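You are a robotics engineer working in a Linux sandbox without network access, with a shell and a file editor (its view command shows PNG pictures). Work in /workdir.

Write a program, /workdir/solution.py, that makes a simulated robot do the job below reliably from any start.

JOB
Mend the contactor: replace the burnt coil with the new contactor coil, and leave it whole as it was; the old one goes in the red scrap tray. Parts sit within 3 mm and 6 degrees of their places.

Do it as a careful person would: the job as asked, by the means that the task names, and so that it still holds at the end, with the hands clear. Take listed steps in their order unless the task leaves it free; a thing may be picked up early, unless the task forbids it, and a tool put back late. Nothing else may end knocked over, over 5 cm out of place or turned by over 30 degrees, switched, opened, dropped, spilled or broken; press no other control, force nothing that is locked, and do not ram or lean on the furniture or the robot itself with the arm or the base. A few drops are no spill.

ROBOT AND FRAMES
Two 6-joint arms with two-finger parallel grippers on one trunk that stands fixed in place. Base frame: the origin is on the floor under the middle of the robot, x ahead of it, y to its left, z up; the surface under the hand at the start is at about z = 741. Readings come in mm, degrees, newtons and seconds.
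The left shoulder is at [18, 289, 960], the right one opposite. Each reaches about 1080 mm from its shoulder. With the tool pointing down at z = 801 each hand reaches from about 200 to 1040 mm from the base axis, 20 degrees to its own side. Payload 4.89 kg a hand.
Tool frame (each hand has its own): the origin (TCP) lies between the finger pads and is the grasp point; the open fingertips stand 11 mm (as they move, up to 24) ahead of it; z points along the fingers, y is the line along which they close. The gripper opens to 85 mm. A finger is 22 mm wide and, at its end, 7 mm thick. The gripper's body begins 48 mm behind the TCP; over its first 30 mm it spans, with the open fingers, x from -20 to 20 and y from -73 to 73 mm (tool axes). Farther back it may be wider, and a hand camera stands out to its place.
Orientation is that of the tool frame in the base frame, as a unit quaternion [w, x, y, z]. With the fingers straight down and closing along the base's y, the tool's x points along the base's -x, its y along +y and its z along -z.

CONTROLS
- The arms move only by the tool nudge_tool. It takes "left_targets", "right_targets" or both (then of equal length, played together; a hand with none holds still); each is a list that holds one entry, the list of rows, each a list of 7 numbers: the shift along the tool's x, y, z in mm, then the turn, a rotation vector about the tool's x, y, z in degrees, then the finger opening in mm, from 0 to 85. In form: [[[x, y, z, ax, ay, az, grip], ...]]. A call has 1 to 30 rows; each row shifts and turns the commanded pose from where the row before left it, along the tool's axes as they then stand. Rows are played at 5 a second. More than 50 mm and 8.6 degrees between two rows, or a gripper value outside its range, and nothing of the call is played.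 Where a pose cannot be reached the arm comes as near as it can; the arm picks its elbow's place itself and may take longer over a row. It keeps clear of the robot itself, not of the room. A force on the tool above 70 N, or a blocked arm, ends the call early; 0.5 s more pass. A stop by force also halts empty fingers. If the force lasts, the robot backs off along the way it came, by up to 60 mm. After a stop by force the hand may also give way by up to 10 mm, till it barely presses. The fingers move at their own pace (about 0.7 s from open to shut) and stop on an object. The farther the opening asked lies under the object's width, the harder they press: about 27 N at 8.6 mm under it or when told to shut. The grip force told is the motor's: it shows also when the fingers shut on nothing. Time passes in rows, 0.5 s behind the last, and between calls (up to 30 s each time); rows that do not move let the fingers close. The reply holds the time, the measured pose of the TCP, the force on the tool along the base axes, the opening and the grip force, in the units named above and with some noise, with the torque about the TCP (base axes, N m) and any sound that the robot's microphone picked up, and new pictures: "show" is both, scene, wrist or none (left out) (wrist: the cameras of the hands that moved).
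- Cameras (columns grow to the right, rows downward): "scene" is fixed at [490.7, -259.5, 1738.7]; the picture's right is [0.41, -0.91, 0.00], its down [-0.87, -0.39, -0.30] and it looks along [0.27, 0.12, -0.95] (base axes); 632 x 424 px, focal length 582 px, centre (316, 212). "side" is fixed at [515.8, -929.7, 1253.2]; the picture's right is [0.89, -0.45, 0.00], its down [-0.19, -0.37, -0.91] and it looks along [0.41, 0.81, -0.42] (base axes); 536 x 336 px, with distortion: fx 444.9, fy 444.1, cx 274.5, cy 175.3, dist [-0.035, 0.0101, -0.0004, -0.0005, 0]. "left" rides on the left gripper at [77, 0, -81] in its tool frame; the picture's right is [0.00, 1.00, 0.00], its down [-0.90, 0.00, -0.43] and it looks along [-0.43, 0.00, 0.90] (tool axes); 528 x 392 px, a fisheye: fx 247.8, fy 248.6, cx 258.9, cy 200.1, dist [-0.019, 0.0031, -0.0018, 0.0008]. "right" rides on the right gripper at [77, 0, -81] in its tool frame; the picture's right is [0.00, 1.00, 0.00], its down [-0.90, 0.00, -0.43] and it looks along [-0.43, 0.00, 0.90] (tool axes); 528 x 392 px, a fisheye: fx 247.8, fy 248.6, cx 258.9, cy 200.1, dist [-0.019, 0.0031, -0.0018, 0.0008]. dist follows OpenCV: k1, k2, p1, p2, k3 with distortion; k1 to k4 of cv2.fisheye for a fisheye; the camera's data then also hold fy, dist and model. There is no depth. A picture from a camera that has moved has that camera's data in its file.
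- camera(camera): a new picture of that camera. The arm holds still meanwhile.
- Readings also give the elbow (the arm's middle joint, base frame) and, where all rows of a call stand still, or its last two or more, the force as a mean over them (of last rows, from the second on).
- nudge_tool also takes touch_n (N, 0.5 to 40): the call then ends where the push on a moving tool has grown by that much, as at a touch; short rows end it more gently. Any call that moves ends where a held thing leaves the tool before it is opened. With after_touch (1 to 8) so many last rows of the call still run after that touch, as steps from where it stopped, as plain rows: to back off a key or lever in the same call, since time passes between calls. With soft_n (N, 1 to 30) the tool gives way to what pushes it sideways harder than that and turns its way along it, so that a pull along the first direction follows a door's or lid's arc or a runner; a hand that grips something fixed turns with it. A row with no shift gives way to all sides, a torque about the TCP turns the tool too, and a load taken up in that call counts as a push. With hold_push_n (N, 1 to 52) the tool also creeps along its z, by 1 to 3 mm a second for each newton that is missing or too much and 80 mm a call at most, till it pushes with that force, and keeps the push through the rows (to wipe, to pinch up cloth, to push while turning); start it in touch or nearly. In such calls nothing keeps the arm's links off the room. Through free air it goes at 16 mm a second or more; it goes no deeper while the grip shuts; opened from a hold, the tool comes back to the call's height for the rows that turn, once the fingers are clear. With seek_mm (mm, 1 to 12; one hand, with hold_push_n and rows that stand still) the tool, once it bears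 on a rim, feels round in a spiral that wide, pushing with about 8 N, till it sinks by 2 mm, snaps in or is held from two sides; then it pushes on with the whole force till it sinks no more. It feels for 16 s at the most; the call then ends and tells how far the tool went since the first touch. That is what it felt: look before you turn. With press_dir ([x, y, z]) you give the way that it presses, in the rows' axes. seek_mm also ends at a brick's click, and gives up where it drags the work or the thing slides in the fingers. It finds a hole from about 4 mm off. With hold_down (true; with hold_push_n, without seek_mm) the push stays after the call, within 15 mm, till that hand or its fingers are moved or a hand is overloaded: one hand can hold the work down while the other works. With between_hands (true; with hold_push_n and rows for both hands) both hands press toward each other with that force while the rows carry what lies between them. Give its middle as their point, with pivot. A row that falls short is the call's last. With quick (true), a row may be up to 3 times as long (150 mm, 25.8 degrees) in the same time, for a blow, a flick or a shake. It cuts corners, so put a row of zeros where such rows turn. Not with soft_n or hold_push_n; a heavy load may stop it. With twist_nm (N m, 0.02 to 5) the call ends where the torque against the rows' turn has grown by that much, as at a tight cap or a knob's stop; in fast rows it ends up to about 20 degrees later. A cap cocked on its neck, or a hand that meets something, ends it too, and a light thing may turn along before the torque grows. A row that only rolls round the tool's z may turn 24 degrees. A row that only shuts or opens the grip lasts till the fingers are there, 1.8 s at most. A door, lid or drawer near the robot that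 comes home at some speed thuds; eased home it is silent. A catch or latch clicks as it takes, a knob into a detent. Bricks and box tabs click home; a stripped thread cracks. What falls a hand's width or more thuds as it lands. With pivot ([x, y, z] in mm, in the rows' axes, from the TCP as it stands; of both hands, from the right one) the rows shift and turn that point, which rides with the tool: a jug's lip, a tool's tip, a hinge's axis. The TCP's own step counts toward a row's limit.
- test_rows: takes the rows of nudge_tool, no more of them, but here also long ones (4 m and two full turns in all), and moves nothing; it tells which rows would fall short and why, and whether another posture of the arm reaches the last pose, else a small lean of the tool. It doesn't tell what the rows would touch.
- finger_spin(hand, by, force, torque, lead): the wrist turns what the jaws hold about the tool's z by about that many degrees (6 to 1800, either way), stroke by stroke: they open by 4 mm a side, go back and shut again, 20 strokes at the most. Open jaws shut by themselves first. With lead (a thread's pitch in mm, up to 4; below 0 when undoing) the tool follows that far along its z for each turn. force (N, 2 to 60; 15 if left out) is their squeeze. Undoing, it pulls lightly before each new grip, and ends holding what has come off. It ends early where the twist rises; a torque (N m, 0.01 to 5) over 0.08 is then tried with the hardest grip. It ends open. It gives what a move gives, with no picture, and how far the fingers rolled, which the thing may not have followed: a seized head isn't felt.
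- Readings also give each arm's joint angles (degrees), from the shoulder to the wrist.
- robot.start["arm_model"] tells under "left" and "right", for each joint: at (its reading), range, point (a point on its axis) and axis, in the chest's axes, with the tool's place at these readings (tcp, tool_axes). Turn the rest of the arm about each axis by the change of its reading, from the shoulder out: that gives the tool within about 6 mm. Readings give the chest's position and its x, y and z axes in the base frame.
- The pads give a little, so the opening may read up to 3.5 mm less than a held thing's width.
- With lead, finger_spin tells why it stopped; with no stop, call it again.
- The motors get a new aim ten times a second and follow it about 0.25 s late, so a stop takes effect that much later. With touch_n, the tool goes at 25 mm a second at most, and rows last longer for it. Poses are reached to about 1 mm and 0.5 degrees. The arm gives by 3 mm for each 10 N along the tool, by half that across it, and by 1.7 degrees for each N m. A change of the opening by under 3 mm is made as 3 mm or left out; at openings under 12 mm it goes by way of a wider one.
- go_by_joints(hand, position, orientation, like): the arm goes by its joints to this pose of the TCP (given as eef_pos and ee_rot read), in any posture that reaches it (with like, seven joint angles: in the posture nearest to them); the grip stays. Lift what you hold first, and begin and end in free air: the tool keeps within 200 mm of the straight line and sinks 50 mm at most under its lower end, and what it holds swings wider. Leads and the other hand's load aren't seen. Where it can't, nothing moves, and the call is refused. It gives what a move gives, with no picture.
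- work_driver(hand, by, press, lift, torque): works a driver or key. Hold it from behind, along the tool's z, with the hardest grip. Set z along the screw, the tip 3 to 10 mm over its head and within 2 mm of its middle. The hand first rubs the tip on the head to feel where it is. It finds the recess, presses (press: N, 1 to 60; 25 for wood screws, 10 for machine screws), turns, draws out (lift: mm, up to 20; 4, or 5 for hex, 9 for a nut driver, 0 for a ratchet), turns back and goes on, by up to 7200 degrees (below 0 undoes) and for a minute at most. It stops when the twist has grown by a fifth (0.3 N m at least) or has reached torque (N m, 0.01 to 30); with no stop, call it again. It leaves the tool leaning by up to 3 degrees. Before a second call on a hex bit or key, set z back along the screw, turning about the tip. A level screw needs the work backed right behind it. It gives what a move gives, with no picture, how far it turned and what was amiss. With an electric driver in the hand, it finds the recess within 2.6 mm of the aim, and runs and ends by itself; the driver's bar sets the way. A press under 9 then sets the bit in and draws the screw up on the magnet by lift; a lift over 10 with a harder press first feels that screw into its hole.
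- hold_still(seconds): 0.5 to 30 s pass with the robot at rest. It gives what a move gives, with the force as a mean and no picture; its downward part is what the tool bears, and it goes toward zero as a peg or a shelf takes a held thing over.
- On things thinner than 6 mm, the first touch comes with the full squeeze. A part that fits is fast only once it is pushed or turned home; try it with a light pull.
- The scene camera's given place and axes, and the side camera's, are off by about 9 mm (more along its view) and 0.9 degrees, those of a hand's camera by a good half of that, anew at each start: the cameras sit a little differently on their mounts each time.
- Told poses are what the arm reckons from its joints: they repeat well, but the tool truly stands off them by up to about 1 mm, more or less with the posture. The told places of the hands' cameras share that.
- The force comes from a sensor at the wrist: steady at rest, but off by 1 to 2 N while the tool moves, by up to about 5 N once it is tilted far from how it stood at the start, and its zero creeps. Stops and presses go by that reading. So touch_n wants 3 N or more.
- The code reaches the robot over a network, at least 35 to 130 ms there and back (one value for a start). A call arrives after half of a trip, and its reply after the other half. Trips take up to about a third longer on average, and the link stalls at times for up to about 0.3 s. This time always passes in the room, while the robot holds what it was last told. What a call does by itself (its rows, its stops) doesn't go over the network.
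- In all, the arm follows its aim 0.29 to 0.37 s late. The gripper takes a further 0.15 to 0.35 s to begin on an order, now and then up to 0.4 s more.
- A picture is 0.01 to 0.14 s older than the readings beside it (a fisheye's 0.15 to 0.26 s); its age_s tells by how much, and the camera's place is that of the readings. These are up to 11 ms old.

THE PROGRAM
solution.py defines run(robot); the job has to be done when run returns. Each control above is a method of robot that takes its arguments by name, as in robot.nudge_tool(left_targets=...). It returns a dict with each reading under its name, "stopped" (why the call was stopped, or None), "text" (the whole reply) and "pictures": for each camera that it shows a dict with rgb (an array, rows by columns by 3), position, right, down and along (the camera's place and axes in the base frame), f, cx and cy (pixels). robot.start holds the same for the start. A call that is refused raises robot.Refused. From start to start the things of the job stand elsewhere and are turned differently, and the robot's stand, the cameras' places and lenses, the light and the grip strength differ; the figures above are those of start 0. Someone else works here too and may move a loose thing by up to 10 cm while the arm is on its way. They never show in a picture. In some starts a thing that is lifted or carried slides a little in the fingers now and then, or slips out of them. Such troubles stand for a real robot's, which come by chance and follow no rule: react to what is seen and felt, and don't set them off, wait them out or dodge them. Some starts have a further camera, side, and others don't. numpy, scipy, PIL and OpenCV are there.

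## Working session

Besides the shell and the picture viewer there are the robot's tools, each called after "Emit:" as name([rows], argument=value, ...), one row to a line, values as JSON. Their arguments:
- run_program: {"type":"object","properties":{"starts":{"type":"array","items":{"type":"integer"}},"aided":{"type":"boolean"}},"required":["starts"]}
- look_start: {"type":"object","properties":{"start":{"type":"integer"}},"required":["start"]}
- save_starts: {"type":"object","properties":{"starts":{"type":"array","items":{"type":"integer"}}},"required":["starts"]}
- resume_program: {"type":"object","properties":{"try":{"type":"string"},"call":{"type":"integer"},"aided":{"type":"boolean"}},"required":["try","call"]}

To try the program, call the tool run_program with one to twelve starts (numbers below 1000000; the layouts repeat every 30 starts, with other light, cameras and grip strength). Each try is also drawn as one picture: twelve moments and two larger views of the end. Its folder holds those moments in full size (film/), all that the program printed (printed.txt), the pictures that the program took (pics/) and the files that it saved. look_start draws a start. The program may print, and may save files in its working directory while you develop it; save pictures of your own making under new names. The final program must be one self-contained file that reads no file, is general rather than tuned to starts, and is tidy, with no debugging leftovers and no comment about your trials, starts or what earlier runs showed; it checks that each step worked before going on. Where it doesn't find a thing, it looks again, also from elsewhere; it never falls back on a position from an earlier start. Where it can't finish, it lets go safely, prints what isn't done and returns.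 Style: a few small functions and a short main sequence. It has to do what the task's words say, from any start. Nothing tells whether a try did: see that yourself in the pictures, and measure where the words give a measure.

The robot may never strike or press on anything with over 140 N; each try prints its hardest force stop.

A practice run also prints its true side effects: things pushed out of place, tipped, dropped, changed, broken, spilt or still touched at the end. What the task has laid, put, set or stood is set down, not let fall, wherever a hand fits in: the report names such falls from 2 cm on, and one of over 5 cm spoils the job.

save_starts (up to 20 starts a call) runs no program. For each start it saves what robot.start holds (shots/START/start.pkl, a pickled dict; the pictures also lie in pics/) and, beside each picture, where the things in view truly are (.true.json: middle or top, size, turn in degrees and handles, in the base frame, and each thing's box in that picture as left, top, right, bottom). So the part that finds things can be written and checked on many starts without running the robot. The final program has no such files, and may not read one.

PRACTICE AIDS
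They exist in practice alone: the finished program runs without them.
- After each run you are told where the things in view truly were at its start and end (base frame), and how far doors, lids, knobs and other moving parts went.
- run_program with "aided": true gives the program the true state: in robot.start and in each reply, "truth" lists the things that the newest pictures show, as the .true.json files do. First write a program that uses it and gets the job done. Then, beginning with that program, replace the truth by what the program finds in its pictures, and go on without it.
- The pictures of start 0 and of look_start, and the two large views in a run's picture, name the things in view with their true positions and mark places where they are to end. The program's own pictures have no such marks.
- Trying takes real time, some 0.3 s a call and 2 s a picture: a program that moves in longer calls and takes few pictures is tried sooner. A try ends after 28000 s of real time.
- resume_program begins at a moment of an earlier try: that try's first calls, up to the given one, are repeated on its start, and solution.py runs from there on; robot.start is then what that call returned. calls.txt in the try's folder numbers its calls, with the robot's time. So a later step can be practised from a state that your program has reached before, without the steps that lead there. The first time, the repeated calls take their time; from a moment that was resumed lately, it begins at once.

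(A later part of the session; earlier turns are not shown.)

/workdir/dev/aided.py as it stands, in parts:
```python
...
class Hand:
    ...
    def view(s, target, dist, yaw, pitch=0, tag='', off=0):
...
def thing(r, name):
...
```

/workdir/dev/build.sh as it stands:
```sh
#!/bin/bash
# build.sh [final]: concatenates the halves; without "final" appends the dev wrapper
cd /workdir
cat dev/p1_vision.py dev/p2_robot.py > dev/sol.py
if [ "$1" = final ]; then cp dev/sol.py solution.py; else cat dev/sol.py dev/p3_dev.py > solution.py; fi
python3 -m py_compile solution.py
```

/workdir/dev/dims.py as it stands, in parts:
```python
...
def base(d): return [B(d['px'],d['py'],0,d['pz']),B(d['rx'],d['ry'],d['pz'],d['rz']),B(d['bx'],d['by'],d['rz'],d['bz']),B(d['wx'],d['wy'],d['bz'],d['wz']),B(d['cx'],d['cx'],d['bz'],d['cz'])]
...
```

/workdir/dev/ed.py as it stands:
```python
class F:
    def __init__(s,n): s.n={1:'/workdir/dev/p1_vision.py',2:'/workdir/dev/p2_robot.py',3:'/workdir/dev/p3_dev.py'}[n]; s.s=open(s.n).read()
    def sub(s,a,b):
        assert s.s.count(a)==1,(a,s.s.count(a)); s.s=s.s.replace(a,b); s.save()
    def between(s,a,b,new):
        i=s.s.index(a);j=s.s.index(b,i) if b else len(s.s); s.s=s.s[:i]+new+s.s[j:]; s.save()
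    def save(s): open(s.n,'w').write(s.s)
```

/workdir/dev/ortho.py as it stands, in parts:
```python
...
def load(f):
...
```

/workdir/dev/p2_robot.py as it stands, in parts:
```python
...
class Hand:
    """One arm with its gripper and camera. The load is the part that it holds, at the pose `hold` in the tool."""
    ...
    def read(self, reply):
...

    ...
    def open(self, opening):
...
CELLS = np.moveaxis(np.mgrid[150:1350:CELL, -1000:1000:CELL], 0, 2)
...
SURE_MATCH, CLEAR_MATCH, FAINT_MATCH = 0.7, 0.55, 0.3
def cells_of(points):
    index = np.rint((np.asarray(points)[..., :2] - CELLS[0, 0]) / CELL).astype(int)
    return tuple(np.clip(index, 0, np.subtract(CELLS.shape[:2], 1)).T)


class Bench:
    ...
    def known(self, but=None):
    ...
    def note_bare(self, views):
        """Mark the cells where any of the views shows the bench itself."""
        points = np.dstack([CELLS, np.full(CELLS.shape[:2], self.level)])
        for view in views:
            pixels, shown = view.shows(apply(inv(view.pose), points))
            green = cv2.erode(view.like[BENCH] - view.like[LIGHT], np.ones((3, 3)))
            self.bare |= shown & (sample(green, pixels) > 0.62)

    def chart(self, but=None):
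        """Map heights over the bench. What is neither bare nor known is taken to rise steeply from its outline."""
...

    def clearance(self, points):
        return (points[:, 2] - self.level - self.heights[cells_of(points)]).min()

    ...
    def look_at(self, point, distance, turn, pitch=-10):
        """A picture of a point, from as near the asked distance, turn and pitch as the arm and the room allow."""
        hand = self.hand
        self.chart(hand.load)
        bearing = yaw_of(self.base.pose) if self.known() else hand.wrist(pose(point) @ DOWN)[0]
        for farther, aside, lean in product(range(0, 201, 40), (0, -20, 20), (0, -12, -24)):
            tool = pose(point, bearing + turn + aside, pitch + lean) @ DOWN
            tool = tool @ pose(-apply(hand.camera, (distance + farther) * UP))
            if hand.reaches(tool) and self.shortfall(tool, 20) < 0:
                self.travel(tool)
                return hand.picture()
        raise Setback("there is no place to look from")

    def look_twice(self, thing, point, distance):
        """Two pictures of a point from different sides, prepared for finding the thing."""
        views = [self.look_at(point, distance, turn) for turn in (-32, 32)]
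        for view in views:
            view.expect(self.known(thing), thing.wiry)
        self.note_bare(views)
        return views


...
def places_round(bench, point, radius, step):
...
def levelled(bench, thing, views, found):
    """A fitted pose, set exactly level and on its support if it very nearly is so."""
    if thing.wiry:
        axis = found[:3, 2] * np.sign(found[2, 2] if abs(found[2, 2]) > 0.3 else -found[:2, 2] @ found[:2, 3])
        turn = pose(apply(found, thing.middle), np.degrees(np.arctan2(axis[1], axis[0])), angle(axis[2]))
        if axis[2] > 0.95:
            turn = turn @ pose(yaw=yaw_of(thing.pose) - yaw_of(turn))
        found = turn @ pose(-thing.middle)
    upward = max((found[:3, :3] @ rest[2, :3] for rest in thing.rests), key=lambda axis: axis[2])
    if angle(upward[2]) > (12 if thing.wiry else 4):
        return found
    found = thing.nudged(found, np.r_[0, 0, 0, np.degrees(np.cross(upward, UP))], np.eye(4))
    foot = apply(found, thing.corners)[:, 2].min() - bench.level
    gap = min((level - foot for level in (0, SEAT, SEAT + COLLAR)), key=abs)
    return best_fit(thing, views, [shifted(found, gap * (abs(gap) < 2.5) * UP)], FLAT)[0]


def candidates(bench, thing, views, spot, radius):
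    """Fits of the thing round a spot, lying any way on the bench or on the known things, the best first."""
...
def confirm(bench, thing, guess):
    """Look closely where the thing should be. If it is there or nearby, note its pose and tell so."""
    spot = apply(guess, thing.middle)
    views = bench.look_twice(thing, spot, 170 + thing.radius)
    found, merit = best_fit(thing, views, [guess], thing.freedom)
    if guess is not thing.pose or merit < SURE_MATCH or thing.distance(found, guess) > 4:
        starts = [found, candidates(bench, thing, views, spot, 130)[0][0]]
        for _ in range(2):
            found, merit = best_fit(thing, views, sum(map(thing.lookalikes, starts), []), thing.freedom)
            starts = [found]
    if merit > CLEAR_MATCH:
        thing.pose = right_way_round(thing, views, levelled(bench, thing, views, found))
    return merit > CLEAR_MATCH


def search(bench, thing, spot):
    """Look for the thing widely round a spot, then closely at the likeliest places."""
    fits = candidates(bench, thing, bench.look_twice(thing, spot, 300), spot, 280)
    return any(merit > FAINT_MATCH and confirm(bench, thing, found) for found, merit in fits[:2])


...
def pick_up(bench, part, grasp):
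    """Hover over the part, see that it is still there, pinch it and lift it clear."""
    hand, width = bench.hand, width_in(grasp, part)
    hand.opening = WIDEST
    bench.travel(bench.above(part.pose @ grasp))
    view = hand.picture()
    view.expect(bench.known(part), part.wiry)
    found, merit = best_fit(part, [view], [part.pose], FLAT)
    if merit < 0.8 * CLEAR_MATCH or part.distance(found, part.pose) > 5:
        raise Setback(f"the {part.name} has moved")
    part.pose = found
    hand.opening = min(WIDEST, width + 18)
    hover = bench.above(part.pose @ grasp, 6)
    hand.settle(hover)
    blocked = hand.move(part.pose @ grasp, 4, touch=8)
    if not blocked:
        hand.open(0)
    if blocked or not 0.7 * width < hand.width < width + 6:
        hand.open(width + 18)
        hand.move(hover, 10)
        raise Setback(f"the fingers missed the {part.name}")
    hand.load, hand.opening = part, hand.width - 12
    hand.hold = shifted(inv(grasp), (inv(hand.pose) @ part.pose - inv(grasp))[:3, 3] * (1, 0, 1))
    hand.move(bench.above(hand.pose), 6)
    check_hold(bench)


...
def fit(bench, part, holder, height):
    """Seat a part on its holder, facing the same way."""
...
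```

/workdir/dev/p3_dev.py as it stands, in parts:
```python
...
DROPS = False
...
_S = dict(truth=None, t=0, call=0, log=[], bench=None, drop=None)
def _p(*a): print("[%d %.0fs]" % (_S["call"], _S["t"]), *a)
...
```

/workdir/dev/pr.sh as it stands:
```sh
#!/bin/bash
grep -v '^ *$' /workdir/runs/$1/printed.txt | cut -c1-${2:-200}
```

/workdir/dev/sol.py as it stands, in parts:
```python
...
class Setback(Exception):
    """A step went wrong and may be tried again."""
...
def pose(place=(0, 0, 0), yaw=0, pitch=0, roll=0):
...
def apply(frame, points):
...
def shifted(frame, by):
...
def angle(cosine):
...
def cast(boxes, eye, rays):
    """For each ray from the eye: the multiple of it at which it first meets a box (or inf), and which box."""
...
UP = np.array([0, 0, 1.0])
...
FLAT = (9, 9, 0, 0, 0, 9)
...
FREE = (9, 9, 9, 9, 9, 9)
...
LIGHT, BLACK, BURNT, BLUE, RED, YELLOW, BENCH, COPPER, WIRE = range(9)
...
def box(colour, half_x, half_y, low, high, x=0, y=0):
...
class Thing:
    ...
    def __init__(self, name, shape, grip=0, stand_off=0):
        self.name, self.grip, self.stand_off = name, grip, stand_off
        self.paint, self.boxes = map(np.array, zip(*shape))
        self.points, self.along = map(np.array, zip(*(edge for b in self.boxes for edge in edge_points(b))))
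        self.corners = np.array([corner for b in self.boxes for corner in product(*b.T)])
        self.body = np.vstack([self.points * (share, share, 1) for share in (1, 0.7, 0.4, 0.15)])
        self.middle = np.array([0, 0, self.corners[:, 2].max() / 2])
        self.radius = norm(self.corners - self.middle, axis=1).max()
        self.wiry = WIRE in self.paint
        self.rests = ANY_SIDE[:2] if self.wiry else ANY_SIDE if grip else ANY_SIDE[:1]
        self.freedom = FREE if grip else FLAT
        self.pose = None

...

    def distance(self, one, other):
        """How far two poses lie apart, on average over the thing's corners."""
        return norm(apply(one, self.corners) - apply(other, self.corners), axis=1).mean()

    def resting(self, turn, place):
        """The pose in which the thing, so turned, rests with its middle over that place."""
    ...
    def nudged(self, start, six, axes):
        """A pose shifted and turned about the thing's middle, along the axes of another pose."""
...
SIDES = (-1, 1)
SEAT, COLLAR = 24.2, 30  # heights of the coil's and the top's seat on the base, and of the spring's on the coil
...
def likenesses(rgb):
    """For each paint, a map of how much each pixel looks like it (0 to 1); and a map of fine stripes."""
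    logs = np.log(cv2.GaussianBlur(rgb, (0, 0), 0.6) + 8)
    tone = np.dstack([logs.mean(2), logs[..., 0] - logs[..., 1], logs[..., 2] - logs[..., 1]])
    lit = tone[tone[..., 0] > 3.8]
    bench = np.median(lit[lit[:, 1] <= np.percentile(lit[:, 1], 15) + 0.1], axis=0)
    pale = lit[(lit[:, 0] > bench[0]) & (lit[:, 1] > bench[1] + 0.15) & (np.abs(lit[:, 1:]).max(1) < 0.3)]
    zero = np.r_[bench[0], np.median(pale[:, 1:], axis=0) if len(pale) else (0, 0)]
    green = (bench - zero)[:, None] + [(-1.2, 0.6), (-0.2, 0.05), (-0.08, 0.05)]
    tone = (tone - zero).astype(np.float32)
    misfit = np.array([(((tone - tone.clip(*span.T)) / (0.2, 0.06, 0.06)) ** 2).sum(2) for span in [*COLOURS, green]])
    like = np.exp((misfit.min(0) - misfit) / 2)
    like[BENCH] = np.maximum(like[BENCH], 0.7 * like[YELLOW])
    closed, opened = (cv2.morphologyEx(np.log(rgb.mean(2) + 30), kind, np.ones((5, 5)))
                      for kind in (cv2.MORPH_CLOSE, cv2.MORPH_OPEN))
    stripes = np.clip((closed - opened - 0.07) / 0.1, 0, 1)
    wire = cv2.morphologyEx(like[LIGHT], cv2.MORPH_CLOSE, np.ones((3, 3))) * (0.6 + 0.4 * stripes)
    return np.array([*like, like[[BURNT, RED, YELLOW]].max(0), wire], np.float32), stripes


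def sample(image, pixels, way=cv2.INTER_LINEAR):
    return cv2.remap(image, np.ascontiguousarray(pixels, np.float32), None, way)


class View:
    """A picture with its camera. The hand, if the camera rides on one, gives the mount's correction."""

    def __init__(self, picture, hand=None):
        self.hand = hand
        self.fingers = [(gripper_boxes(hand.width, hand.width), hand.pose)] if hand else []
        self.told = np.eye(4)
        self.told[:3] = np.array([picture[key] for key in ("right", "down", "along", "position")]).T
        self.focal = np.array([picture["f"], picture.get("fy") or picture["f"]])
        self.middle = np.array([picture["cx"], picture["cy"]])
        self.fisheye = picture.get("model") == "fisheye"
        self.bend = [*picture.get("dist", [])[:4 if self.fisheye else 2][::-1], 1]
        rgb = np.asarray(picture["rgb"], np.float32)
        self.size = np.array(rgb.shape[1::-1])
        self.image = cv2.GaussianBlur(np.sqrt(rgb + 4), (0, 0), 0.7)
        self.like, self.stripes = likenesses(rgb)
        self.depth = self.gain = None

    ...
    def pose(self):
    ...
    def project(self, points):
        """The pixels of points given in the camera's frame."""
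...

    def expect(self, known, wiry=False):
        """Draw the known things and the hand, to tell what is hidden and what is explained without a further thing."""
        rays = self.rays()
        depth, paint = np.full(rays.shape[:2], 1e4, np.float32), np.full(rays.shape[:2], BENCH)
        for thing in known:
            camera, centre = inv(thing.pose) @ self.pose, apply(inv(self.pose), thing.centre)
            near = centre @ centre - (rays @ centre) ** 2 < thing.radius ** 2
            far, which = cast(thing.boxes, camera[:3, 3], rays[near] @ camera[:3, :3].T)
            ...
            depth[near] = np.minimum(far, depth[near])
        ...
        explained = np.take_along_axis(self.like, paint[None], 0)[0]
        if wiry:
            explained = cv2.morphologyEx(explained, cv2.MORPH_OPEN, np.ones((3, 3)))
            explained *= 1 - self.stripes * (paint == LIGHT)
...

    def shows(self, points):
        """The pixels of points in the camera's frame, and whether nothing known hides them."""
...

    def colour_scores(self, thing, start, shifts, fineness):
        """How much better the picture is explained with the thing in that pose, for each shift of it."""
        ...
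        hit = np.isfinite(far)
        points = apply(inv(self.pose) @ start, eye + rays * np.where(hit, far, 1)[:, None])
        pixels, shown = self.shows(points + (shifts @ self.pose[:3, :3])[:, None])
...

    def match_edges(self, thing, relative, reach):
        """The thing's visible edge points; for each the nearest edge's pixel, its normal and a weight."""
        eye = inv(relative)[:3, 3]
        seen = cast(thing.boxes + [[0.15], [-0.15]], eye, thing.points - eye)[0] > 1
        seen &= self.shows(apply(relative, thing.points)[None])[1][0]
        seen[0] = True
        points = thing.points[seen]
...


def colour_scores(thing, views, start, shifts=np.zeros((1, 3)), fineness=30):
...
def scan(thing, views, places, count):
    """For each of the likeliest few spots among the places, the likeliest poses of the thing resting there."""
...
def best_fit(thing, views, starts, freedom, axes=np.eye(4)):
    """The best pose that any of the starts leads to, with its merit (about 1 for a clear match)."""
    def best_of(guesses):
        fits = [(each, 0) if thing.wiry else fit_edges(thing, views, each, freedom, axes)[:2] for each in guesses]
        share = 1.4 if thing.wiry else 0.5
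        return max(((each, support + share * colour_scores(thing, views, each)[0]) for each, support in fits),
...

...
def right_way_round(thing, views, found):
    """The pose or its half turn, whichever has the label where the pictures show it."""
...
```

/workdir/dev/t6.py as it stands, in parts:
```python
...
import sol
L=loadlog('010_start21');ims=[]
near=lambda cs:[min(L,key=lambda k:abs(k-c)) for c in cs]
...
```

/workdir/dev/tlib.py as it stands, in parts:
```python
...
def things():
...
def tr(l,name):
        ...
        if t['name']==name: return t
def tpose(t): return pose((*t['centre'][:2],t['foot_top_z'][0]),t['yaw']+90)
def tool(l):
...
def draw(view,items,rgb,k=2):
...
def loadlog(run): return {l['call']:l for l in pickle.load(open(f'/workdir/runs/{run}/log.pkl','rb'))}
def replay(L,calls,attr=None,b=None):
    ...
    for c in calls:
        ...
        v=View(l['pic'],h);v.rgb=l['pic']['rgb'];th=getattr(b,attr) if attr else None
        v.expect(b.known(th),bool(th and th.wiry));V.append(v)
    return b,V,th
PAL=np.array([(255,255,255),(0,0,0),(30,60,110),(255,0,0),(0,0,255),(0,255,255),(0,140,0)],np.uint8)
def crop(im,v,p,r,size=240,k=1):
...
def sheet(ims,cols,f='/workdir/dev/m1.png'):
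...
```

```bash
cd /workdir && python3 dev/sm.py 011
```

```text
011_start0 OK [179 344s] end, cpu 62 feet -0.0 0.2 4.3 24.2 53.7 25.5 low new 0.98 tray 0.95 top 0.79 spring 0.85 burnt 0.71
011_start9 OK [210 407s] end, cpu 80 feet 0.0 0.1 4.0 24.2 53.9 25.5 low new 1.01 tray 1.02 top 0.95 spring 0.96 burnt 0.80
    [83 176s] plan 21 tool [ 13. -15.] [ 10. -15.] to [ 918. -381.9 747.6] tilt 0
    [89 187s] !! ['stopped in row 9 (right hand): the held thing left the tool; the commanded pose is now the measured one'] [0.4, -0.3, 0.5]
    Trying again: the burnt coil slipped out.
    [94 194s] confirm True [0.9, 1.11, 1.11] scrap tray at [ 918. -382. 758.] yaw 100 tilt 0 | err [ 0. 0.1 -0.4] yaw 89.9 truetilt 0
    [98 201s] plan 21 tool [ 14. -15.] [ 10. -15.] to [ 918. -381.9 747.6] tilt 0
011_start12 FAIL [8 19s] end, cpu 6 feet low
    Stopped: there is no place to look from. Not done: find the contactor, find the new coil, find the scrap tray, take the top off, take the spring off, scrap the burnt coil
011_start19 FAIL [176 361s] end, cpu 108 feet -0.1 low new 1.12 tray 1.17 top 1.03 spring 0.73
    [62 142s] !! ['stopped in row 7 (right hand): the held thing left the tool; the commanded pose is now the measured one'] [-0.1, -0.1, 0.3]
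    Trying again: the return spring slipped out.
    [67 149s] confirm False [-1.51, 0.54, 0.54] return spring at [ 727. -194. 742.] yaw 87 tilt 102 | err [ 2.3 -5. -10.8] yaw -19.0 truetilt 90
    [75 189s] confirm True [1.01, 0.8, 0.81] return spring at [716. 112. 764.] yaw 7 tilt 20
    [75 189s] plan 9 tool [ 7. -10.] [ 14. -30.] to [ 739.3 -113.5 737.3] tilt 0
    Trying again: the fingers missed the return spring.
    [86 217s] confirm True [0.6, 0.75, 0.75] return spring at [716. 113. 764.] yaw 9 tilt 19
    [86 217s] plan 10 tool [ 9. -11.] [ 14. -30.] to [ 739.3 -113.5 737.3] tilt 0
    Trying again: the fingers missed the return spring.
    [97 244s] confirm True [0.55, 0.78] return spring at [716. 112. 764.] yaw 7 tilt 19
    [97 244s] plan 10 tool [ 7. -11.] [ 14. -30.] to [ 739.3 -113.5 737.3] tilt 0
    Trying again: the fingers missed the return spring.
    [109 262s] confirm True [0.6, 0.79] return spring at [716. 112. 765.] yaw 6 tilt 19
    [109 262s] plan 9 tool [ 6. -11.] [ 14. -30.] to [ 739.3 -113.5 737.3] tilt 0
011_start21 FAIL [100 311s] end, cpu 151 feet 0.0 low new 1.16 tray 1.04 top 0.91 spring 0.71
    [0 0s] sight False [0.32] [718.9 351. 792.3]
    Trying again: there is no way to move the return spring.
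    [66 163s] confirm True [0.6, 0.87, 0.9] return spring at [ 806. -482. 811.] yaw -13 tilt 48 | err [197.5 -12.9 11.2] yaw -3.9 truetilt 0
    Trying again: there is no way to move the return spring.
    [71 187s] confirm True [0.75, 0.76, 0.77] return spring at [ 793. -482. 798.] yaw 169 tilt 76 | err [185.3 -13.4 -2.3] yaw 178.3 truetilt 0
    Trying again: there is no way to move the return spring.
    [75 206s] confirm True [0.82, 0.82, 0.74] return spring at [ 800. -482. 792.] yaw 170 tilt 90 | err [192. -12.9 -7.8] yaw 179.1 truetilt 0
    Trying again: there is no way to move the return spring.
    [79 225s] confirm True [0.82, 0.73] return spring at [ 802. -481. 795.] yaw 169 tilt 90 | err [193.5 -12.4 -5.3] yaw 177.8 truetilt 0
    Trying again: there is no way to move the return spring.
    [83 232s] confirm True [0.8, 0.81, 0.73] return spring at [ 806. -482. 792.] yaw 172 tilt 90 | err [197.8 -12.7 -7.5] yaw -178.6 truetilt 0
    Trying again: there is no way to move the return spring.
    [87 250s] confirm True [0.82, 0.82, 0.74] return spring at [ 807. -482. 796.] yaw 171 tilt 90 | err [198.8 -12.9 -4. ] yaw -180.0 truetilt 0
    Trying again: there is no way to move the return spring.
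011_start26 OK [189 360s] end, cpu 60 feet -0.3 0.3 4.2 24.0 53.8 25.0 low new 1.00 tray 0.95 top 0.94 spring 0.64 burnt 0.85
    [113 227s] plan 12 tool [-23. -30.] [ 14. -30.] to [ 798.1 -226.3 767.5] tilt 0
```

```bash
cd /workdir/dev && python3 - <<'E'
from ed import F
f=F(1)
f.sub('"""For each paint, a map of how much each pixel looks like it (0 to 1); and a map of fine stripes."""','"""For each paint, a map of how much each pixel looks like it (0 to 1)."""')
f.between("    closed, opened = (","def sample(",'''    wire = cv2.morphologyEx(like[LIGHT], cv2.MORPH_CLOSE, np.ones((3, 3)))
    return np.array([*like, like[[BURNT, RED, YELLOW]].max(0), wire], np.float32)


def grain(grey):
    """A map of the way that lines run, as cosine and sine of twice their angle; near zero where there are none."""
    down, right = np.gradient(grey)
    parts = cv2.GaussianBlur(np.dstack([down ** 2 - right ** 2, -2 * down * right, down ** 2 + right ** 2]), (0, 0), 1)
    return parts[..., :2] / (parts[..., 2:] + 0.01)


''')
f.sub("self.like, self.stripes = likenesses(rgb)","self.like, self.grain = likenesses(rgb), grain(self.image.mean(2))")
f.sub("def expect(self, known, wiry=False):","def expect(self, known):")
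f.between("        if wiry:\n","        self.gain = ","")
f.between("        points = apply(inv(self.pose) @ start, eye + rays","    def match_edges",'''        points, relative = eye + rays * np.where(hit, far, 1)[:, None], inv(self.pose) @ start
        shifts = (shifts @ self.pose[:3, :3])[:, None]
        pixels, shown = self.shows(apply(relative, points) + shifts)
        layers = np.where(hit, thing.paint[which], len(self.like))
        gains = sample(self.gain, pixels + np.outer(layers, (0, self.size[1])))
        if thing.wiry:
            along = self.project(apply(relative, points + np.cross(points, UP) / 20) + shifts) - pixels
            twice, lines = 2 * np.arctan2(along[..., 1], along[..., 0]), sample(self.grain, pixels)
            gains = gains / 2 + hit * (lines[..., 0] * np.cos(twice) + lines[..., 1] * np.sin(twice))
        return 3 * (gains * shown).mean(1)

''')
f.sub("share = 1.4 if thing.wiry else 0.5","share = 0.8 if thing.wiry else 0.5")
f=F(2)
f.sub("view.expect(self.known(thing), thing.wiry)","view.expect(self.known(thing))")
f.s=f.s.replace("view.expect(bench.known(part), part.wiry)","view.expect(bench.known(part))");f.save()
E
./build.sh; cd ..; sed -i 's/v.expect(b.known(th),bool(th and th.wiry))/v.expect(b.known(th))/' dev/tlib.py; dev/pr.sh 011_start21 | grep -n spring | head -3 | cut -c1-150; cat > dev/t5.py <<'E'
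from tlib import *
import re
ims=[]
for run,cs in (('011_start19',[None,67,75]),('011_start21',[None]),('011_start26',[None]),('010_start21',[98])):
  L=loadlog(run);K=sorted(L)
  for c in cs:
    if c is None: c=int(re.search(r'\[(\d+) \d+s\] confirm.*spring',open(f'runs/{run}/printed.txt').read())[1])
    b,V,_=replay(L,[k for k in K if k<45 and L[k]['level']!=741]);b.note_bare(V)
    b,V,th=replay(L,[K[K.index(c)-1],c],'spring',b);t=tr(L[c],'return spring');ctr=np.array(t['centre']) if t else np.array([716,112,764.])
    t0=time.time();F=candidates(b,th,V,ctr,225)
    print(run,c,t and t['tilt'],' | '.join('%.2f t%.0f d%.1f'%(m,angle(T[2,2]),norm(apply(T,th.middle)-ctr)) for T,m in F),'%.1fs'%(time.time()-t0))
    for v in V:
        g=v.grain;hsv=np.dstack([(np.degrees(np.arctan2(g[...,1],g[...,0]))%360)/2,np.full(g.shape[:2],255),norm(g,axis=2)*255]).astype(np.uint8)
        ims+=[crop(v.rgb[...,::-1],v,ctr,32,160),crop(PAL[v.like[:7].argmax(0)],v,ctr,32,160),crop(cv2.cvtColor(hsv,cv2.COLOR_HSV2BGR),v,ctr,32,160),crop(draw(v,[(th,F[0][0],(0,0,255))],v.rgb,3),v,ctr,32,160,3)]
sheet(ims,8)
E
python3 dev/t5.py
```

```text
16:[61 145s] confirm True [0.7, 0.88, 0.8] return spring at [ 738. -492.  752.] yaw 140 tilt 90 | err [129.9 -22.8 -47.9] yaw 149.4 truetilt 0
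17:Trying again: there is no way to move the return spring.
18:[66 163s] confirm True [0.6, 0.87, 0.9] return spring at [ 806. -482.  811.] yaw -13 tilt 48 | err [197.5 -12.9  11.2] yaw -3.9 truetilt 0
011_start19 54 0 1.20 t5 d1.2 | 1.16 t61 d204.6 | 1.13 t60 d226.7 | 1.06 t51 d230.4 | 0.74 t74 d63.5 22.4s
011_start19 67 90 0.91 t54 d233.4 | 0.79 t91 d195.1 | 0.78 t88 d192.2 | 0.70 t92 d204.4 | 0.63 t75 d227.8 24.2s
011_start19 75 None 0.89 t88 d6.3 | 0.74 t93 d82.4 | 0.72 t96 d77.2 | 0.71 t53 d107.0 | 0.61 t131 d122.3 21.9s
011_start21 61 0 1.12 t63 d195.8 | 1.11 t123 d173.7 | 1.09 t124 d210.0 | 0.77 t101 d171.1 | 0.77 t101 d171.8 21.5s
011_start26 57 0 1.17 t6 d2.1 | 1.04 t131 d249.7 | 0.78 t65 d54.3 | 0.77 t72 d62.6 | 0.75 t137 d198.7 23.2s
010_start21 98 0 1.23 t3 d0.8 | 1.11 t18 d237.3 | 0.78 t13 d186.4 | 0.72 t14 d167.4 | 0.62 t74 d200.1 22.6s
```

View /workdir/dev/m1.png

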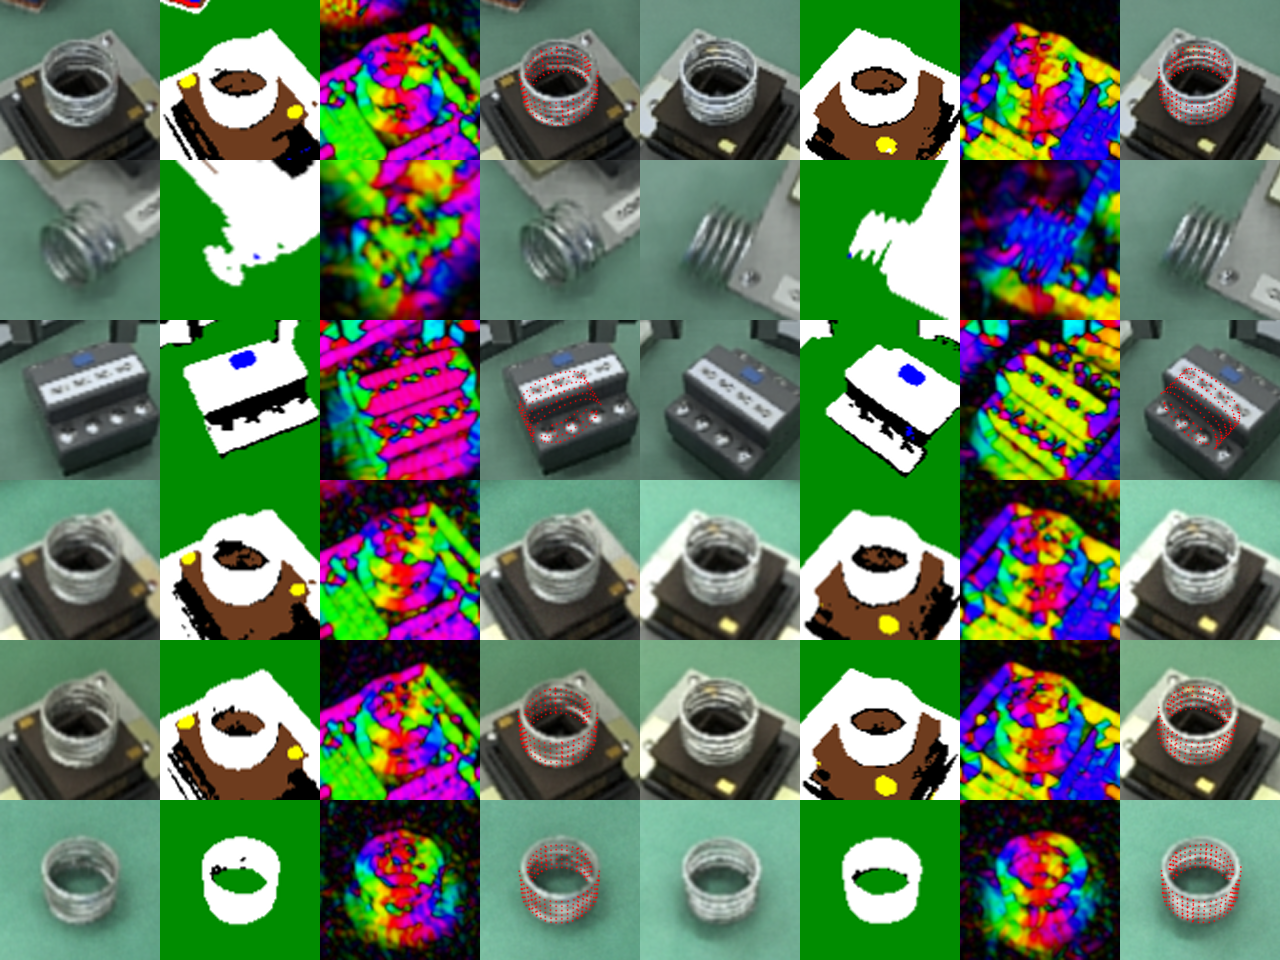

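```bash
cd /workdir/dev && python3 - <<'E'
from ed import F
f=F(1)
f.sub('''            gains = gains / 2 + hit * (lines[..., 0] * np.cos(twice) + lines[..., 1] * np.sin(twice))
''','''            agreement = lines[..., 0] * np.cos(twice) + lines[..., 1] * np.sin(twice)
            gains = gains / 2 + np.where(hit, agreement, -0.5 * np.maximum(agreement, 0))
''')
f.between("    for step in (4, 4, 3, 2, 2, 1)","def fit_edges",'''    for step in (4, 4, 3, 2, 2, 1) + (2, 1, 1, 0.5, 0.25) * thing.wiry:
        fineness = 24 if thing.wiry and step <= 1 else 14
        start = shifted(start, step * shifts[colour_scores(thing, views, start, step * shifts, fineness).argmax()])
        start = max((thing.nudged(start, 2.5 * step * turn, axes) for turn in turns),
                    key=lambda turned: colour_scores(thing, views, turned, fineness=fineness)[0])
    return start


''')
f=F(2)
f.between("def candidates(","def confirm(",'''def plausible(bench, thing, found):
    """Whether the thing could rest in that pose: borne by something and, if seen before, not on other things."""
    cells = cells_of(apply(found, thing.body))
    foot = apply(found, thing.corners)[:, 2].min() - bench.level
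    return -7 < foot < bench.heights[cells].max() + 7 and (thing.pose is None or np.mean(bench.clutter[cells] > 0) < 0.3)


def candidates(bench, thing, views, spot, radius):
    """Fits of the thing round a spot, lying any way on the bench or on the known things, the best first."""
    bench.chart(thing)
    places = places_round(bench, spot, radius, min(8, thing.radius / 4))
    places = places[bench.clutter[cells_of(places)] <= (50 + 1.5 * thing.radius) * (thing.pose is None)]
    lifts = (bench.heights * bench.bare)[cells_of(places)]
    places = np.vstack([places, (places + lifts[:, None] * UP)[lifts > 5], apply(bench.base.pose, SEAT * UP)])
    fits = [best_fit(thing, views, poses, thing.freedom) for poses in scan(thing, views, places, radius // 30)]
    fits = [fit for fit in fits if fit[1] > FAINT_MATCH and plausible(bench, thing, fit[0])]
    return sorted(fits, key=lambda fit: -fit[1] - colour_scores(thing, views, fit[0])[0])


''')
E
./build.sh; cd ..; python3 dev/t5.py
```

```text
011_start19 54 0 0.96 t7 d1.4 | 0.56 t90 d65.0 | 0.48 t113 d159.9 | 0.42 t68 d178.2 8.5s
011_start19 67 90 0.80 t120 d230.1 | 0.52 t60 d243.1 | 0.38 t101 d60.2 | 0.36 t44 d232.5 8.1s
011_start19 75 None 0.73 t89 d5.2 | 0.61 t86 d83.3 | 0.55 t90 d115.3 9.8s
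011_start21 61 0 0.89 t5 d1.3 | 0.85 t68 d112.2 | 0.60 t91 d63.4 9.8s
011_start26 57 0 0.94 t7 d1.7 | 0.70 t138 d199.6 | 0.60 t88 d64.4 | 0.56 t54 d179.5 | 0.46 t114 d212.2 9.0s
010_start21 98 0 1.02 t4 d0.8 | 0.72 t16 d195.7 | 0.70 t14 d172.5 | 0.63 t140 d194.3 | 0.33 t93 d162.5 9.3s
```

```bash
cd /workdir; cat > dev/t7.py <<'E'
from tlib import *
ims=[]
for run,c in (('011_start19',67),('011_start21',61),('010_start21',98)):
    L=loadlog(run);K=sorted(L)
    b,V,_=replay(L,[k for k in K if k<45 and L[k]['level']!=741]);b.note_bare(V)
    b,V,th=replay(L,[K[K.index(c)-1],c],'spring',b);t=tr(L[c],'return spring');ctr=np.array(t['centre']);print(t)
    F=candidates(b,th,V,ctr,225)
    G=max((best_fit(th,V,[th.resting(pose(yaw=y)@r,(*ctr[:2],t['foot_top_z'][0]))],FREE) for r in th.rests for y in range(0,180,20)),key=lambda f:f[1]);print(G[1],apply(G[0],th.middle)-ctr,angle(G[0][2,2]))
    ims+=[draw(v,[(th,T,(0,0,255)) for T,m in F]+[(th,G[0],(0,255,0))],v.rgb,1)[::-1,::-1] for v in V]
    ims.append(np.dstack([np.clip(b.heights * 2, 0, 255), np.clip(b.heights, 0, 255), b.bare * 80]).astype(np.uint8)[::-1, ::-1][:392,-528:])
sheet(ims,3)
E
python3 dev/t7.py
```

```text
{'name': 'return spring', 'centre': [725.0, -189.0, 753.0], 'size': [31.0, 31.0, 20.0], 'yaw': 16.0, 'tilt': 90, 'foot_top_z': [734.0, 772.0]}
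0.480175153463276 [  7.5   0.  -23.6] 84.76915923093613
{'name': 'return spring', 'centre': [608.0, -469.0, 800.0], 'size': [31.0, 31.0, 20.0], 'yaw': -99.0, 'tilt': 0, 'foot_top_z': [790.0, 810.0]}
0.8852118900613188 [-0.8  0.   1.3] 6.620051153623782
{'name': 'return spring', 'centre': [523.0, -328.0, 746.0], 'size': [31.0, 31.0, 20.0], 'yaw': -98.0, 'tilt': 0, 'foot_top_z': [736.0, 756.0]}
1.0233161890046452 [0.5 0.  0.2] 3.534972789215037
```

View /workdir/dev/m1.png

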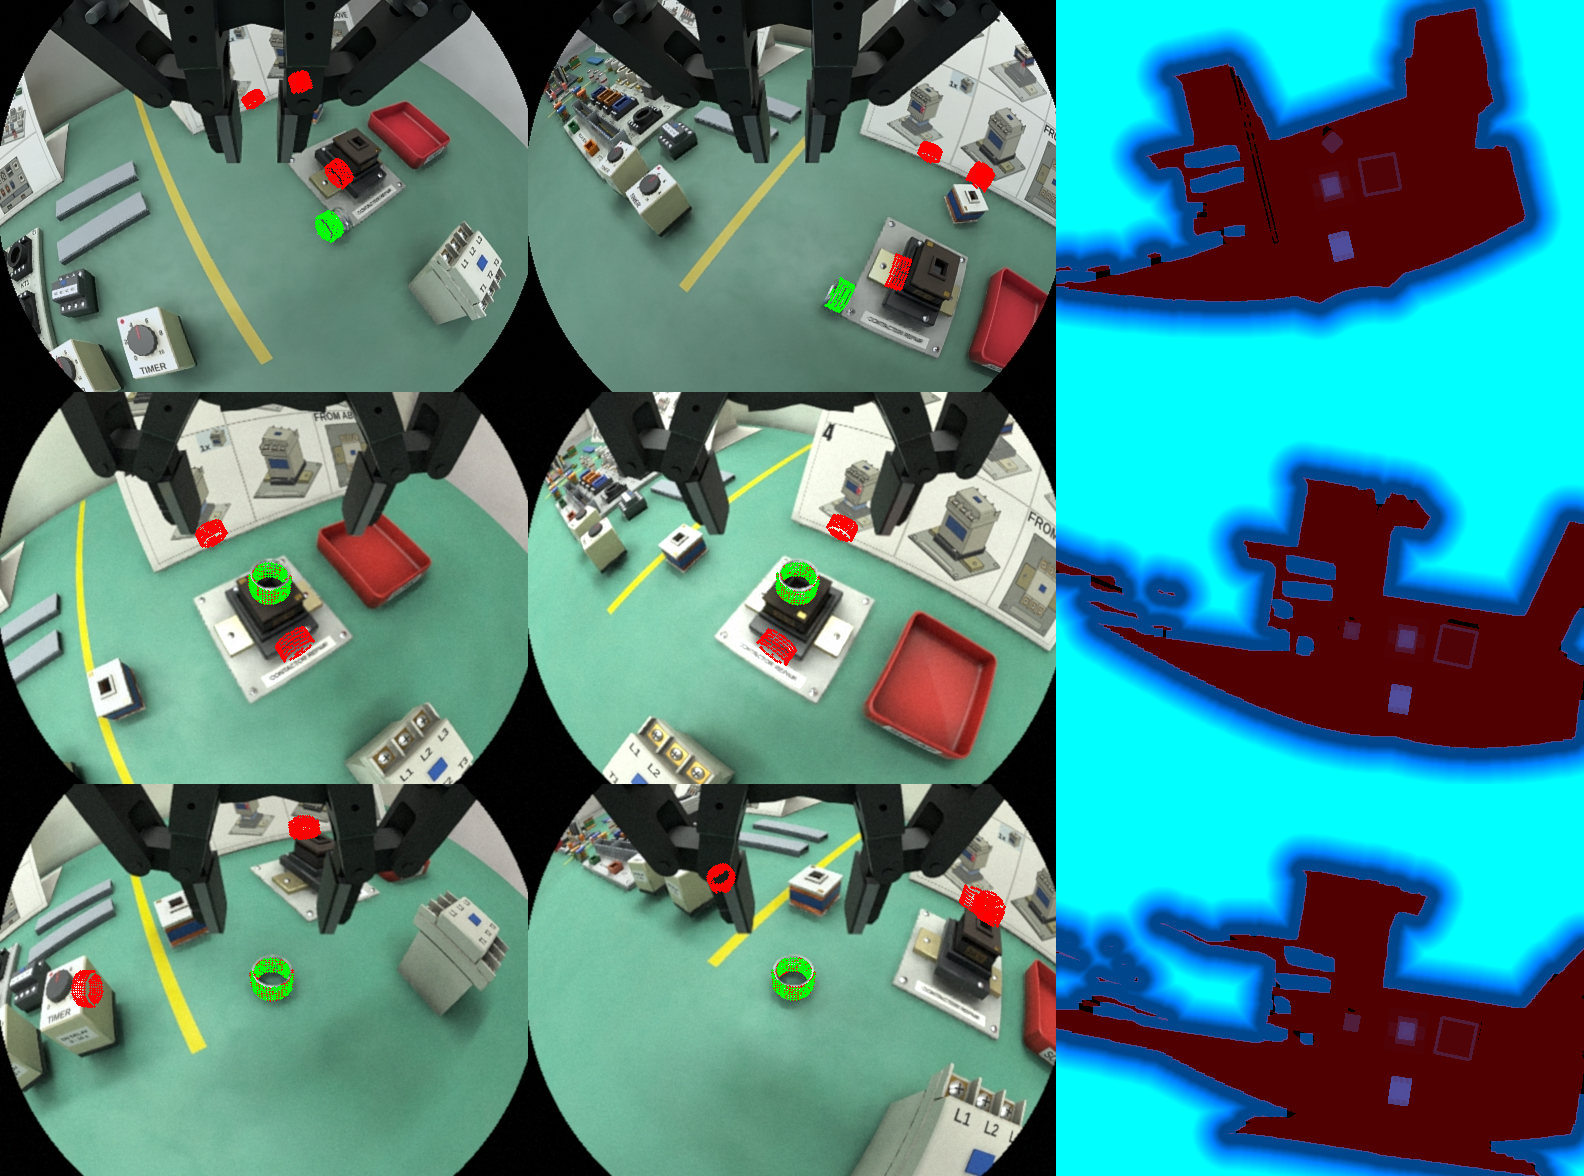

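```bash
cd /workdir/dev && python3 - <<'E'
from ed import F
f=F(1)
f.between("def grain(","def sample(",'''def grain(grey):
    """A map of fine lines: the cosine and sine of twice their angle, scaled by their strength, and that strength."""
    down, right = np.gradient(grey)
    parts = cv2.GaussianBlur(np.dstack([down ** 2 - right ** 2, -2 * down * right, down ** 2 + right ** 2]), (0, 0), 1)
    return parts / (parts[..., 2:] + 0.015)


''')
f.sub("self.like, self.grain = likenesses(rgb), grain(self.image.mean(2))","self.like = likenesses(rgb)")
f.sub("self.depth = self.gain = None","self.depth = self.gain = self.grain = None")
f.between("    def expect(","    def shows(",'''    def draw(self, known, rays):
        """The depth, the paint and the edges that the known things and the hand should give each pixel."""
        depth, paint = np.full(rays.shape[:2], 1e4, np.float32), np.full(rays.shape[:2], BENCH)
        edges = np.zeros(rays.shape[:2], np.uint8)
        for thing in known:
            camera, centre = inv(thing.pose) @ self.pose, apply(inv(self.pose), thing.centre)
            near = centre @ centre - (rays @ centre) ** 2 < thing.radius ** 2
            far, which = cast(thing.boxes, camera[:3, 3], rays[near] @ camera[:3, :3].T)
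            paint[near] = np.where(far < depth[near], thing.paint[which], paint[near])
            depth[near] = np.minimum(far, depth[near])
            pixels = self.project(apply(inv(camera), thing.points[thing.seen_from(camera[:3, 3])]))
            edges[tuple(np.rint(pixels).astype(int).T[::-1])] = 1
        for boxes, tool in self.fingers:
            camera, some = inv(tool) @ self.pose, rays[1::3, 1::3]
            far, _ = cast(boxes, camera[:3, 3], some.reshape(-1, 3) @ camera[:3, :3].T)
            far = np.minimum(far, 1e4).reshape(some.shape[:2]).astype(np.float32)
            far = cv2.resize(far, tuple(self.size), interpolation=cv2.INTER_NEAREST)
            paint, depth = np.where(far < depth, BLACK, paint), np.minimum(far, depth)
        depth[rays[..., 2] < 0.52] = depth[[0, -1]] = depth[:, [0, -1]] = 0
        return depth, paint, cv2.dilate(edges, np.ones((5, 5))) > 0

    def expect(self, known, cluttered=None):
        """Work out for each pixel and paint what a further thing would explain there. Clutter is left out of it."""
        rays = self.rays()
        self.depth, paint, edges = self.draw(known, rays)
        clear = ~cluttered(self.pose, rays) | (paint != BENCH) if cluttered else True
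        self.grain = grain(self.image.mean(2)) * (clear & ~edges)[..., None]
        explained = np.take_along_axis(self.like, paint[None], 0)[0]
        gains = self.like - explained - 0.15
        gains[WIRE] = self.like[WIRE] * (0.3 + 0.7 * self.grain[..., 2]) - 0.3 * explained - 0.25
        self.gain = np.vstack([*gains * clear, (explained - 1) / 2 * clear])

''')
f.sub('''        eye = inv(relative)[:3, 3]
        seen = cast(thing.boxes + [[0.15], [-0.15]], eye, thing.points - eye)[0] > 1
        seen &= self.shows(apply(relative, thing.points)[None])[1][0]
''','''        seen = thing.seen_from(inv(relative)[:3, 3]) & self.shows(apply(relative, thing.points)[None])[1][0]
''')
f.sub('''    def distance(self''','''    def seen_from(self, eye):
        """Which edge points the thing itself does not hide."""
        return cast(self.boxes + [[0.15], [-0.15]], eye, self.points - eye)[0] > 1

    def distance(self''')
f.sub("self.freedom = FREE if grip else FLAT","self.freedom = FREE if grip and not self.wiry else FLAT")
f.sub("gains = gains / 2 + np.where","gains += np.where")
f.sub("share = 0.8 if thing.wiry else 0.5","share = 0.75 if thing.wiry else 0.5")
f=F(2)
f.sub("return tuple(np.clip(index, 0, np.subtract(CELLS.shape[:2], 1)).T)","return tuple(np.moveaxis(np.clip(index, 0, np.subtract(CELLS.shape[:2], 1)), -1, 0))")
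f.sub('''            green = cv2.erode(view.like[BENCH] - view.like[LIGHT], np.ones((3, 3)))
            self.bare |= shown & (sample(green, pixels) > 0.62)''','''            green = cv2.erode(view.like[BENCH] - view.like[:BENCH].max(0), np.ones((3, 3)))
            self.bare |= shown & (sample(green, pixels) > 0.8)''')
f.sub('''    def clearance(self''','''    def cluttered(self, camera, rays):
        """Which of a camera's rays end on clutter or pass low over it."""
        rays = rays @ camera[:3, :3].T
        rays /= np.minimum(rays[..., 2:], -0.05)
        return np.any([self.clutter[cells_of(camera[:3, 3] + rays * (self.level + height - camera[2, 3]))]
                       for height in range(0, 71, 10)], axis=0)

    def clearance(self''')
f.sub("view.expect(self.known(thing))","view.expect(self.known(thing), None if thing.pose is None else self.cluttered)")
f.sub("product(range(0, 201, 40), (0, -20, 20), (0, -12, -24))","product(range(0, 201, 40), (0, -20, 20, -40, 40), (0, -12, -24, -36))")
f.sub("starts = [found, candidates(bench, thing, views, spot, 130)[0][0]]","starts = [found] + [fit[0] for fit in candidates(bench, thing, views, spot, 130)[:1]]")
f.sub('''    if merit > CLEAR_MATCH:
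        thing.pose = right_way_round(thing, views, levelled(bench, thing, views, found))
    return merit > CLEAR_MATCH''','''    if merit < CLEAR_MATCH or not plausible(bench, thing, found):
        return False
    thing.pose = found if thing.wiry else right_way_round(thing, views, levelled(bench, thing, views, found))
    return True''')
f.sub('''    found, merit = best_fit(thing, views, [guess], thing.freedom)
''','''    found, merit = best_fit(thing, views, [guess], thing.freedom)
    bench.chart(thing)
''')
f.sub("any(merit > FAINT_MATCH and confirm(bench, thing, found) for found, merit in fits[:2])","any(confirm(bench, thing, found) for found, _ in fits[:2])")
f.between("    if thing.wiry:\n        axis = found","    upward = max(","")
f.sub("(12 if thing.wiry else 4)","4")
E
./build.sh; cd ..; python3 - <<'E'
import sys;sys.path.insert(0,'dev')
from tlib import *
# ortho picture of the plate (z=3) to place the label and screws
L=loadlog('011_start26');K=sorted(L);ims=[]
for c in (K[K.index(57)-1],57):
    b,V,_=replay(L,[c]);g=np.mgrid[70:-70:-.4,70:-70:-.4];P=np.dstack([g[0],g[1],np.full(g[0].shape,3)])
    im=sample(V[0].rgb[...,::-1].copy(),V[0].project(apply(inv(V[0].pose)@b.base.pose,P)),cv2.INTER_CUBIC);im[::25,::25]=(0,0,255);im[1::25,::25]=(0,0,255);im[::25,1::25]=(0,0,255);ims.append(im)
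sheet(ims,2)
E
```

```text
(no output)
```

View /workdir/dev/m1.png

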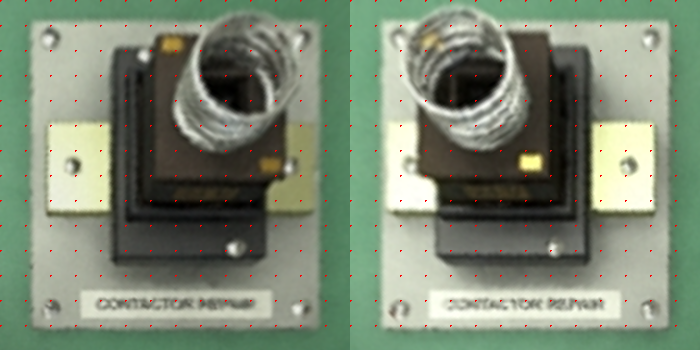

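```bash
cd /workdir/dev && python3 - <<'E'
from ed import F
f=F(1)
f.sub("box(BLACK, 5.6, 5.6, SEAT, 48.4)]","""box(BLACK, 5.6, 5.6, SEAT, 48.4),
        box(LIGHT, 5.7, 38, 3, 3.1, x=-51.6), box(LIGHT, 1.8, 32, 3, 3.2, x=-51.6),
        *(box(LIGHT, 3, 3, 3, 4.5, 53.5 * i, 50 * j) for i in SIDES for j in SIDES)]""")
f=F(3)
f.sub("_run = run\n",'''def _inject(robot):
    rng = np.random.default_rng(int(abs(robot.start["left_eef_pos"][0] * 10)) + int(robot.start["pictures"]["scene"]["rgb"].sum()) + SEED)
    play = Hand.play; left = dict(DROPS)
    def pl(s, steps, **o):
        if s.load and not o and len(steps) > 4 and left.get(s.load.name, 0) > 0 and rng.random() < (0.25 if norm(steps[0][:3]) < 6.5 else 0.5):
            left[s.load.name] -= 1; k = int(rng.integers(1, len(steps) - 1)); play(s, steps[:k]); lost, s.load = s.load, None
            kick = np.r_[0, 0, 0, rng.uniform(-1, 1, 3) * 4.9]; n = int(rng.integers(0, 4)) * (_S["bench"].clearance(apply(lost.pose, lost.body)) > 12)
            if n: play(s, [kick] * n)
            w = s.opening; s.opening = min(85, w + 32); play(s, [steps[k] * 0.3] + [np.zeros(6)] * 2); s.opening = w
            _p("INJECT", lost.name, "foot", (lost.pose[:3, 3] - _S["bench"].base.pose[:3, 3]).round())
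            raise Setback("dropped")
        return play(s, steps, **o)
    Hand.play = pl
_run = run
''')
f.sub("DROPS = False",'DROPS = {"return spring": 3}; SEED = 0')
E
./build.sh; cd ..; python3 dev/t5.py
```

```text
011_start19 54 0  5.8sTraceback (most recent call last):
  File "/workdir/dev/t5.py", line 14, in <module>
    ims+=[crop(v.rgb[...,::-1],v,ctr,32,160),crop(PAL[v.like[:7].argmax(0)],v,ctr,32,160),crop(cv2.cvtColor(hsv,cv2.COLOR_HSV2BGR),v,ctr,32,160),crop(draw(v,[(th,F[0][0],(0,0,255))],v.rgb,3),v,ctr,32,160,3)]
                                                                                                                                                                  ~^^^
IndexError: list index out of range
```

```bash
cd /workdir; cat >> dev/tlib.py <<'E'
def state(L,c,attr,n=2):
    K=sorted(L);b,V,_=replay(L,[k for k in K if k<45 and L[k]['level']!=741]);b.note_bare(V)
    b,V,th=replay(L,K[K.index(c)-n+1:K.index(c)+1],attr,b);b.chart()
    for v in V: v.expect(b.known(th),b.cluttered)
    return b,V,th
E
cat > dev/t5.py <<'E'
from tlib import *
ims=[]
for a in sys.argv[1:]:
    run,c=a.split(':');c=int(c);L=loadlog(run);b,V,th=state(L,c,'spring');t=tr(L[c],'return spring');ctr=np.array(t['centre'])
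    t0=time.time();F=candidates(b,th,V,ctr,130)
    G=max((best_fit(th,V,[th.resting(pose(yaw=y)@th.rests[t['tilt']>45],(*ctr[:2],ctr[2]-(15.1 if t['tilt']>45 else 10)))],FLAT) for y in range(0,180 if t['tilt']>45 else 1,30)),key=lambda f:f[1])
    print(a,'tilt',t['tilt'],'h %.0f'%(ctr[2]-b.level),'true %.2f d%.1f'%(G[1],norm(apply(G[0],th.middle)-ctr)),'::',' | '.join('%.2f t%.0f d%.1f'%(m,angle(T[2,2]),norm(apply(T,th.middle)-ctr)) for T,m in F),'%.1fs'%(time.time()-t0))
    for v in V:
        g=v.grain;hsv=np.dstack([(np.degrees(np.arctan2(g[...,1],g[...,0]))%360)/2,np.full(g.shape[:2],255),norm(g[...,:2],axis=2)*255]).astype(np.uint8)
        ims+=[crop(v.rgb[...,::-1],v,ctr,32,130),crop(v.gain[WIRE*392:WIRE*392+392]/2+.5,v,ctr,32,130),crop(cv2.cvtColor(hsv,cv2.COLOR_HSV2BGR),v,ctr,32,130),crop(draw(v,[(th,(F+[G])[0][0],(0,0,255))],v.rgb,3),v,ctr,32,130,3)]
sheet(ims,8)
E
python3 dev/t5.py 011_start19:54 011_start19:67 011_start21:61 010_start21:98
```

```text
011_start19:54 tilt 0 h 65 true 0.07 d1.2 ::  3.2s
011_start19:67 tilt 90 h 16 true 0.43 d1.8 :: 0.43 t90 d1.7 4.7s
011_start21:61 tilt 0 h 63 true 0.03 d0.0 ::  3.8s
010_start21:98 tilt 0 h 10 true 1.25 d0.5 :: 1.25 t0 d0.8 4.1s
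```

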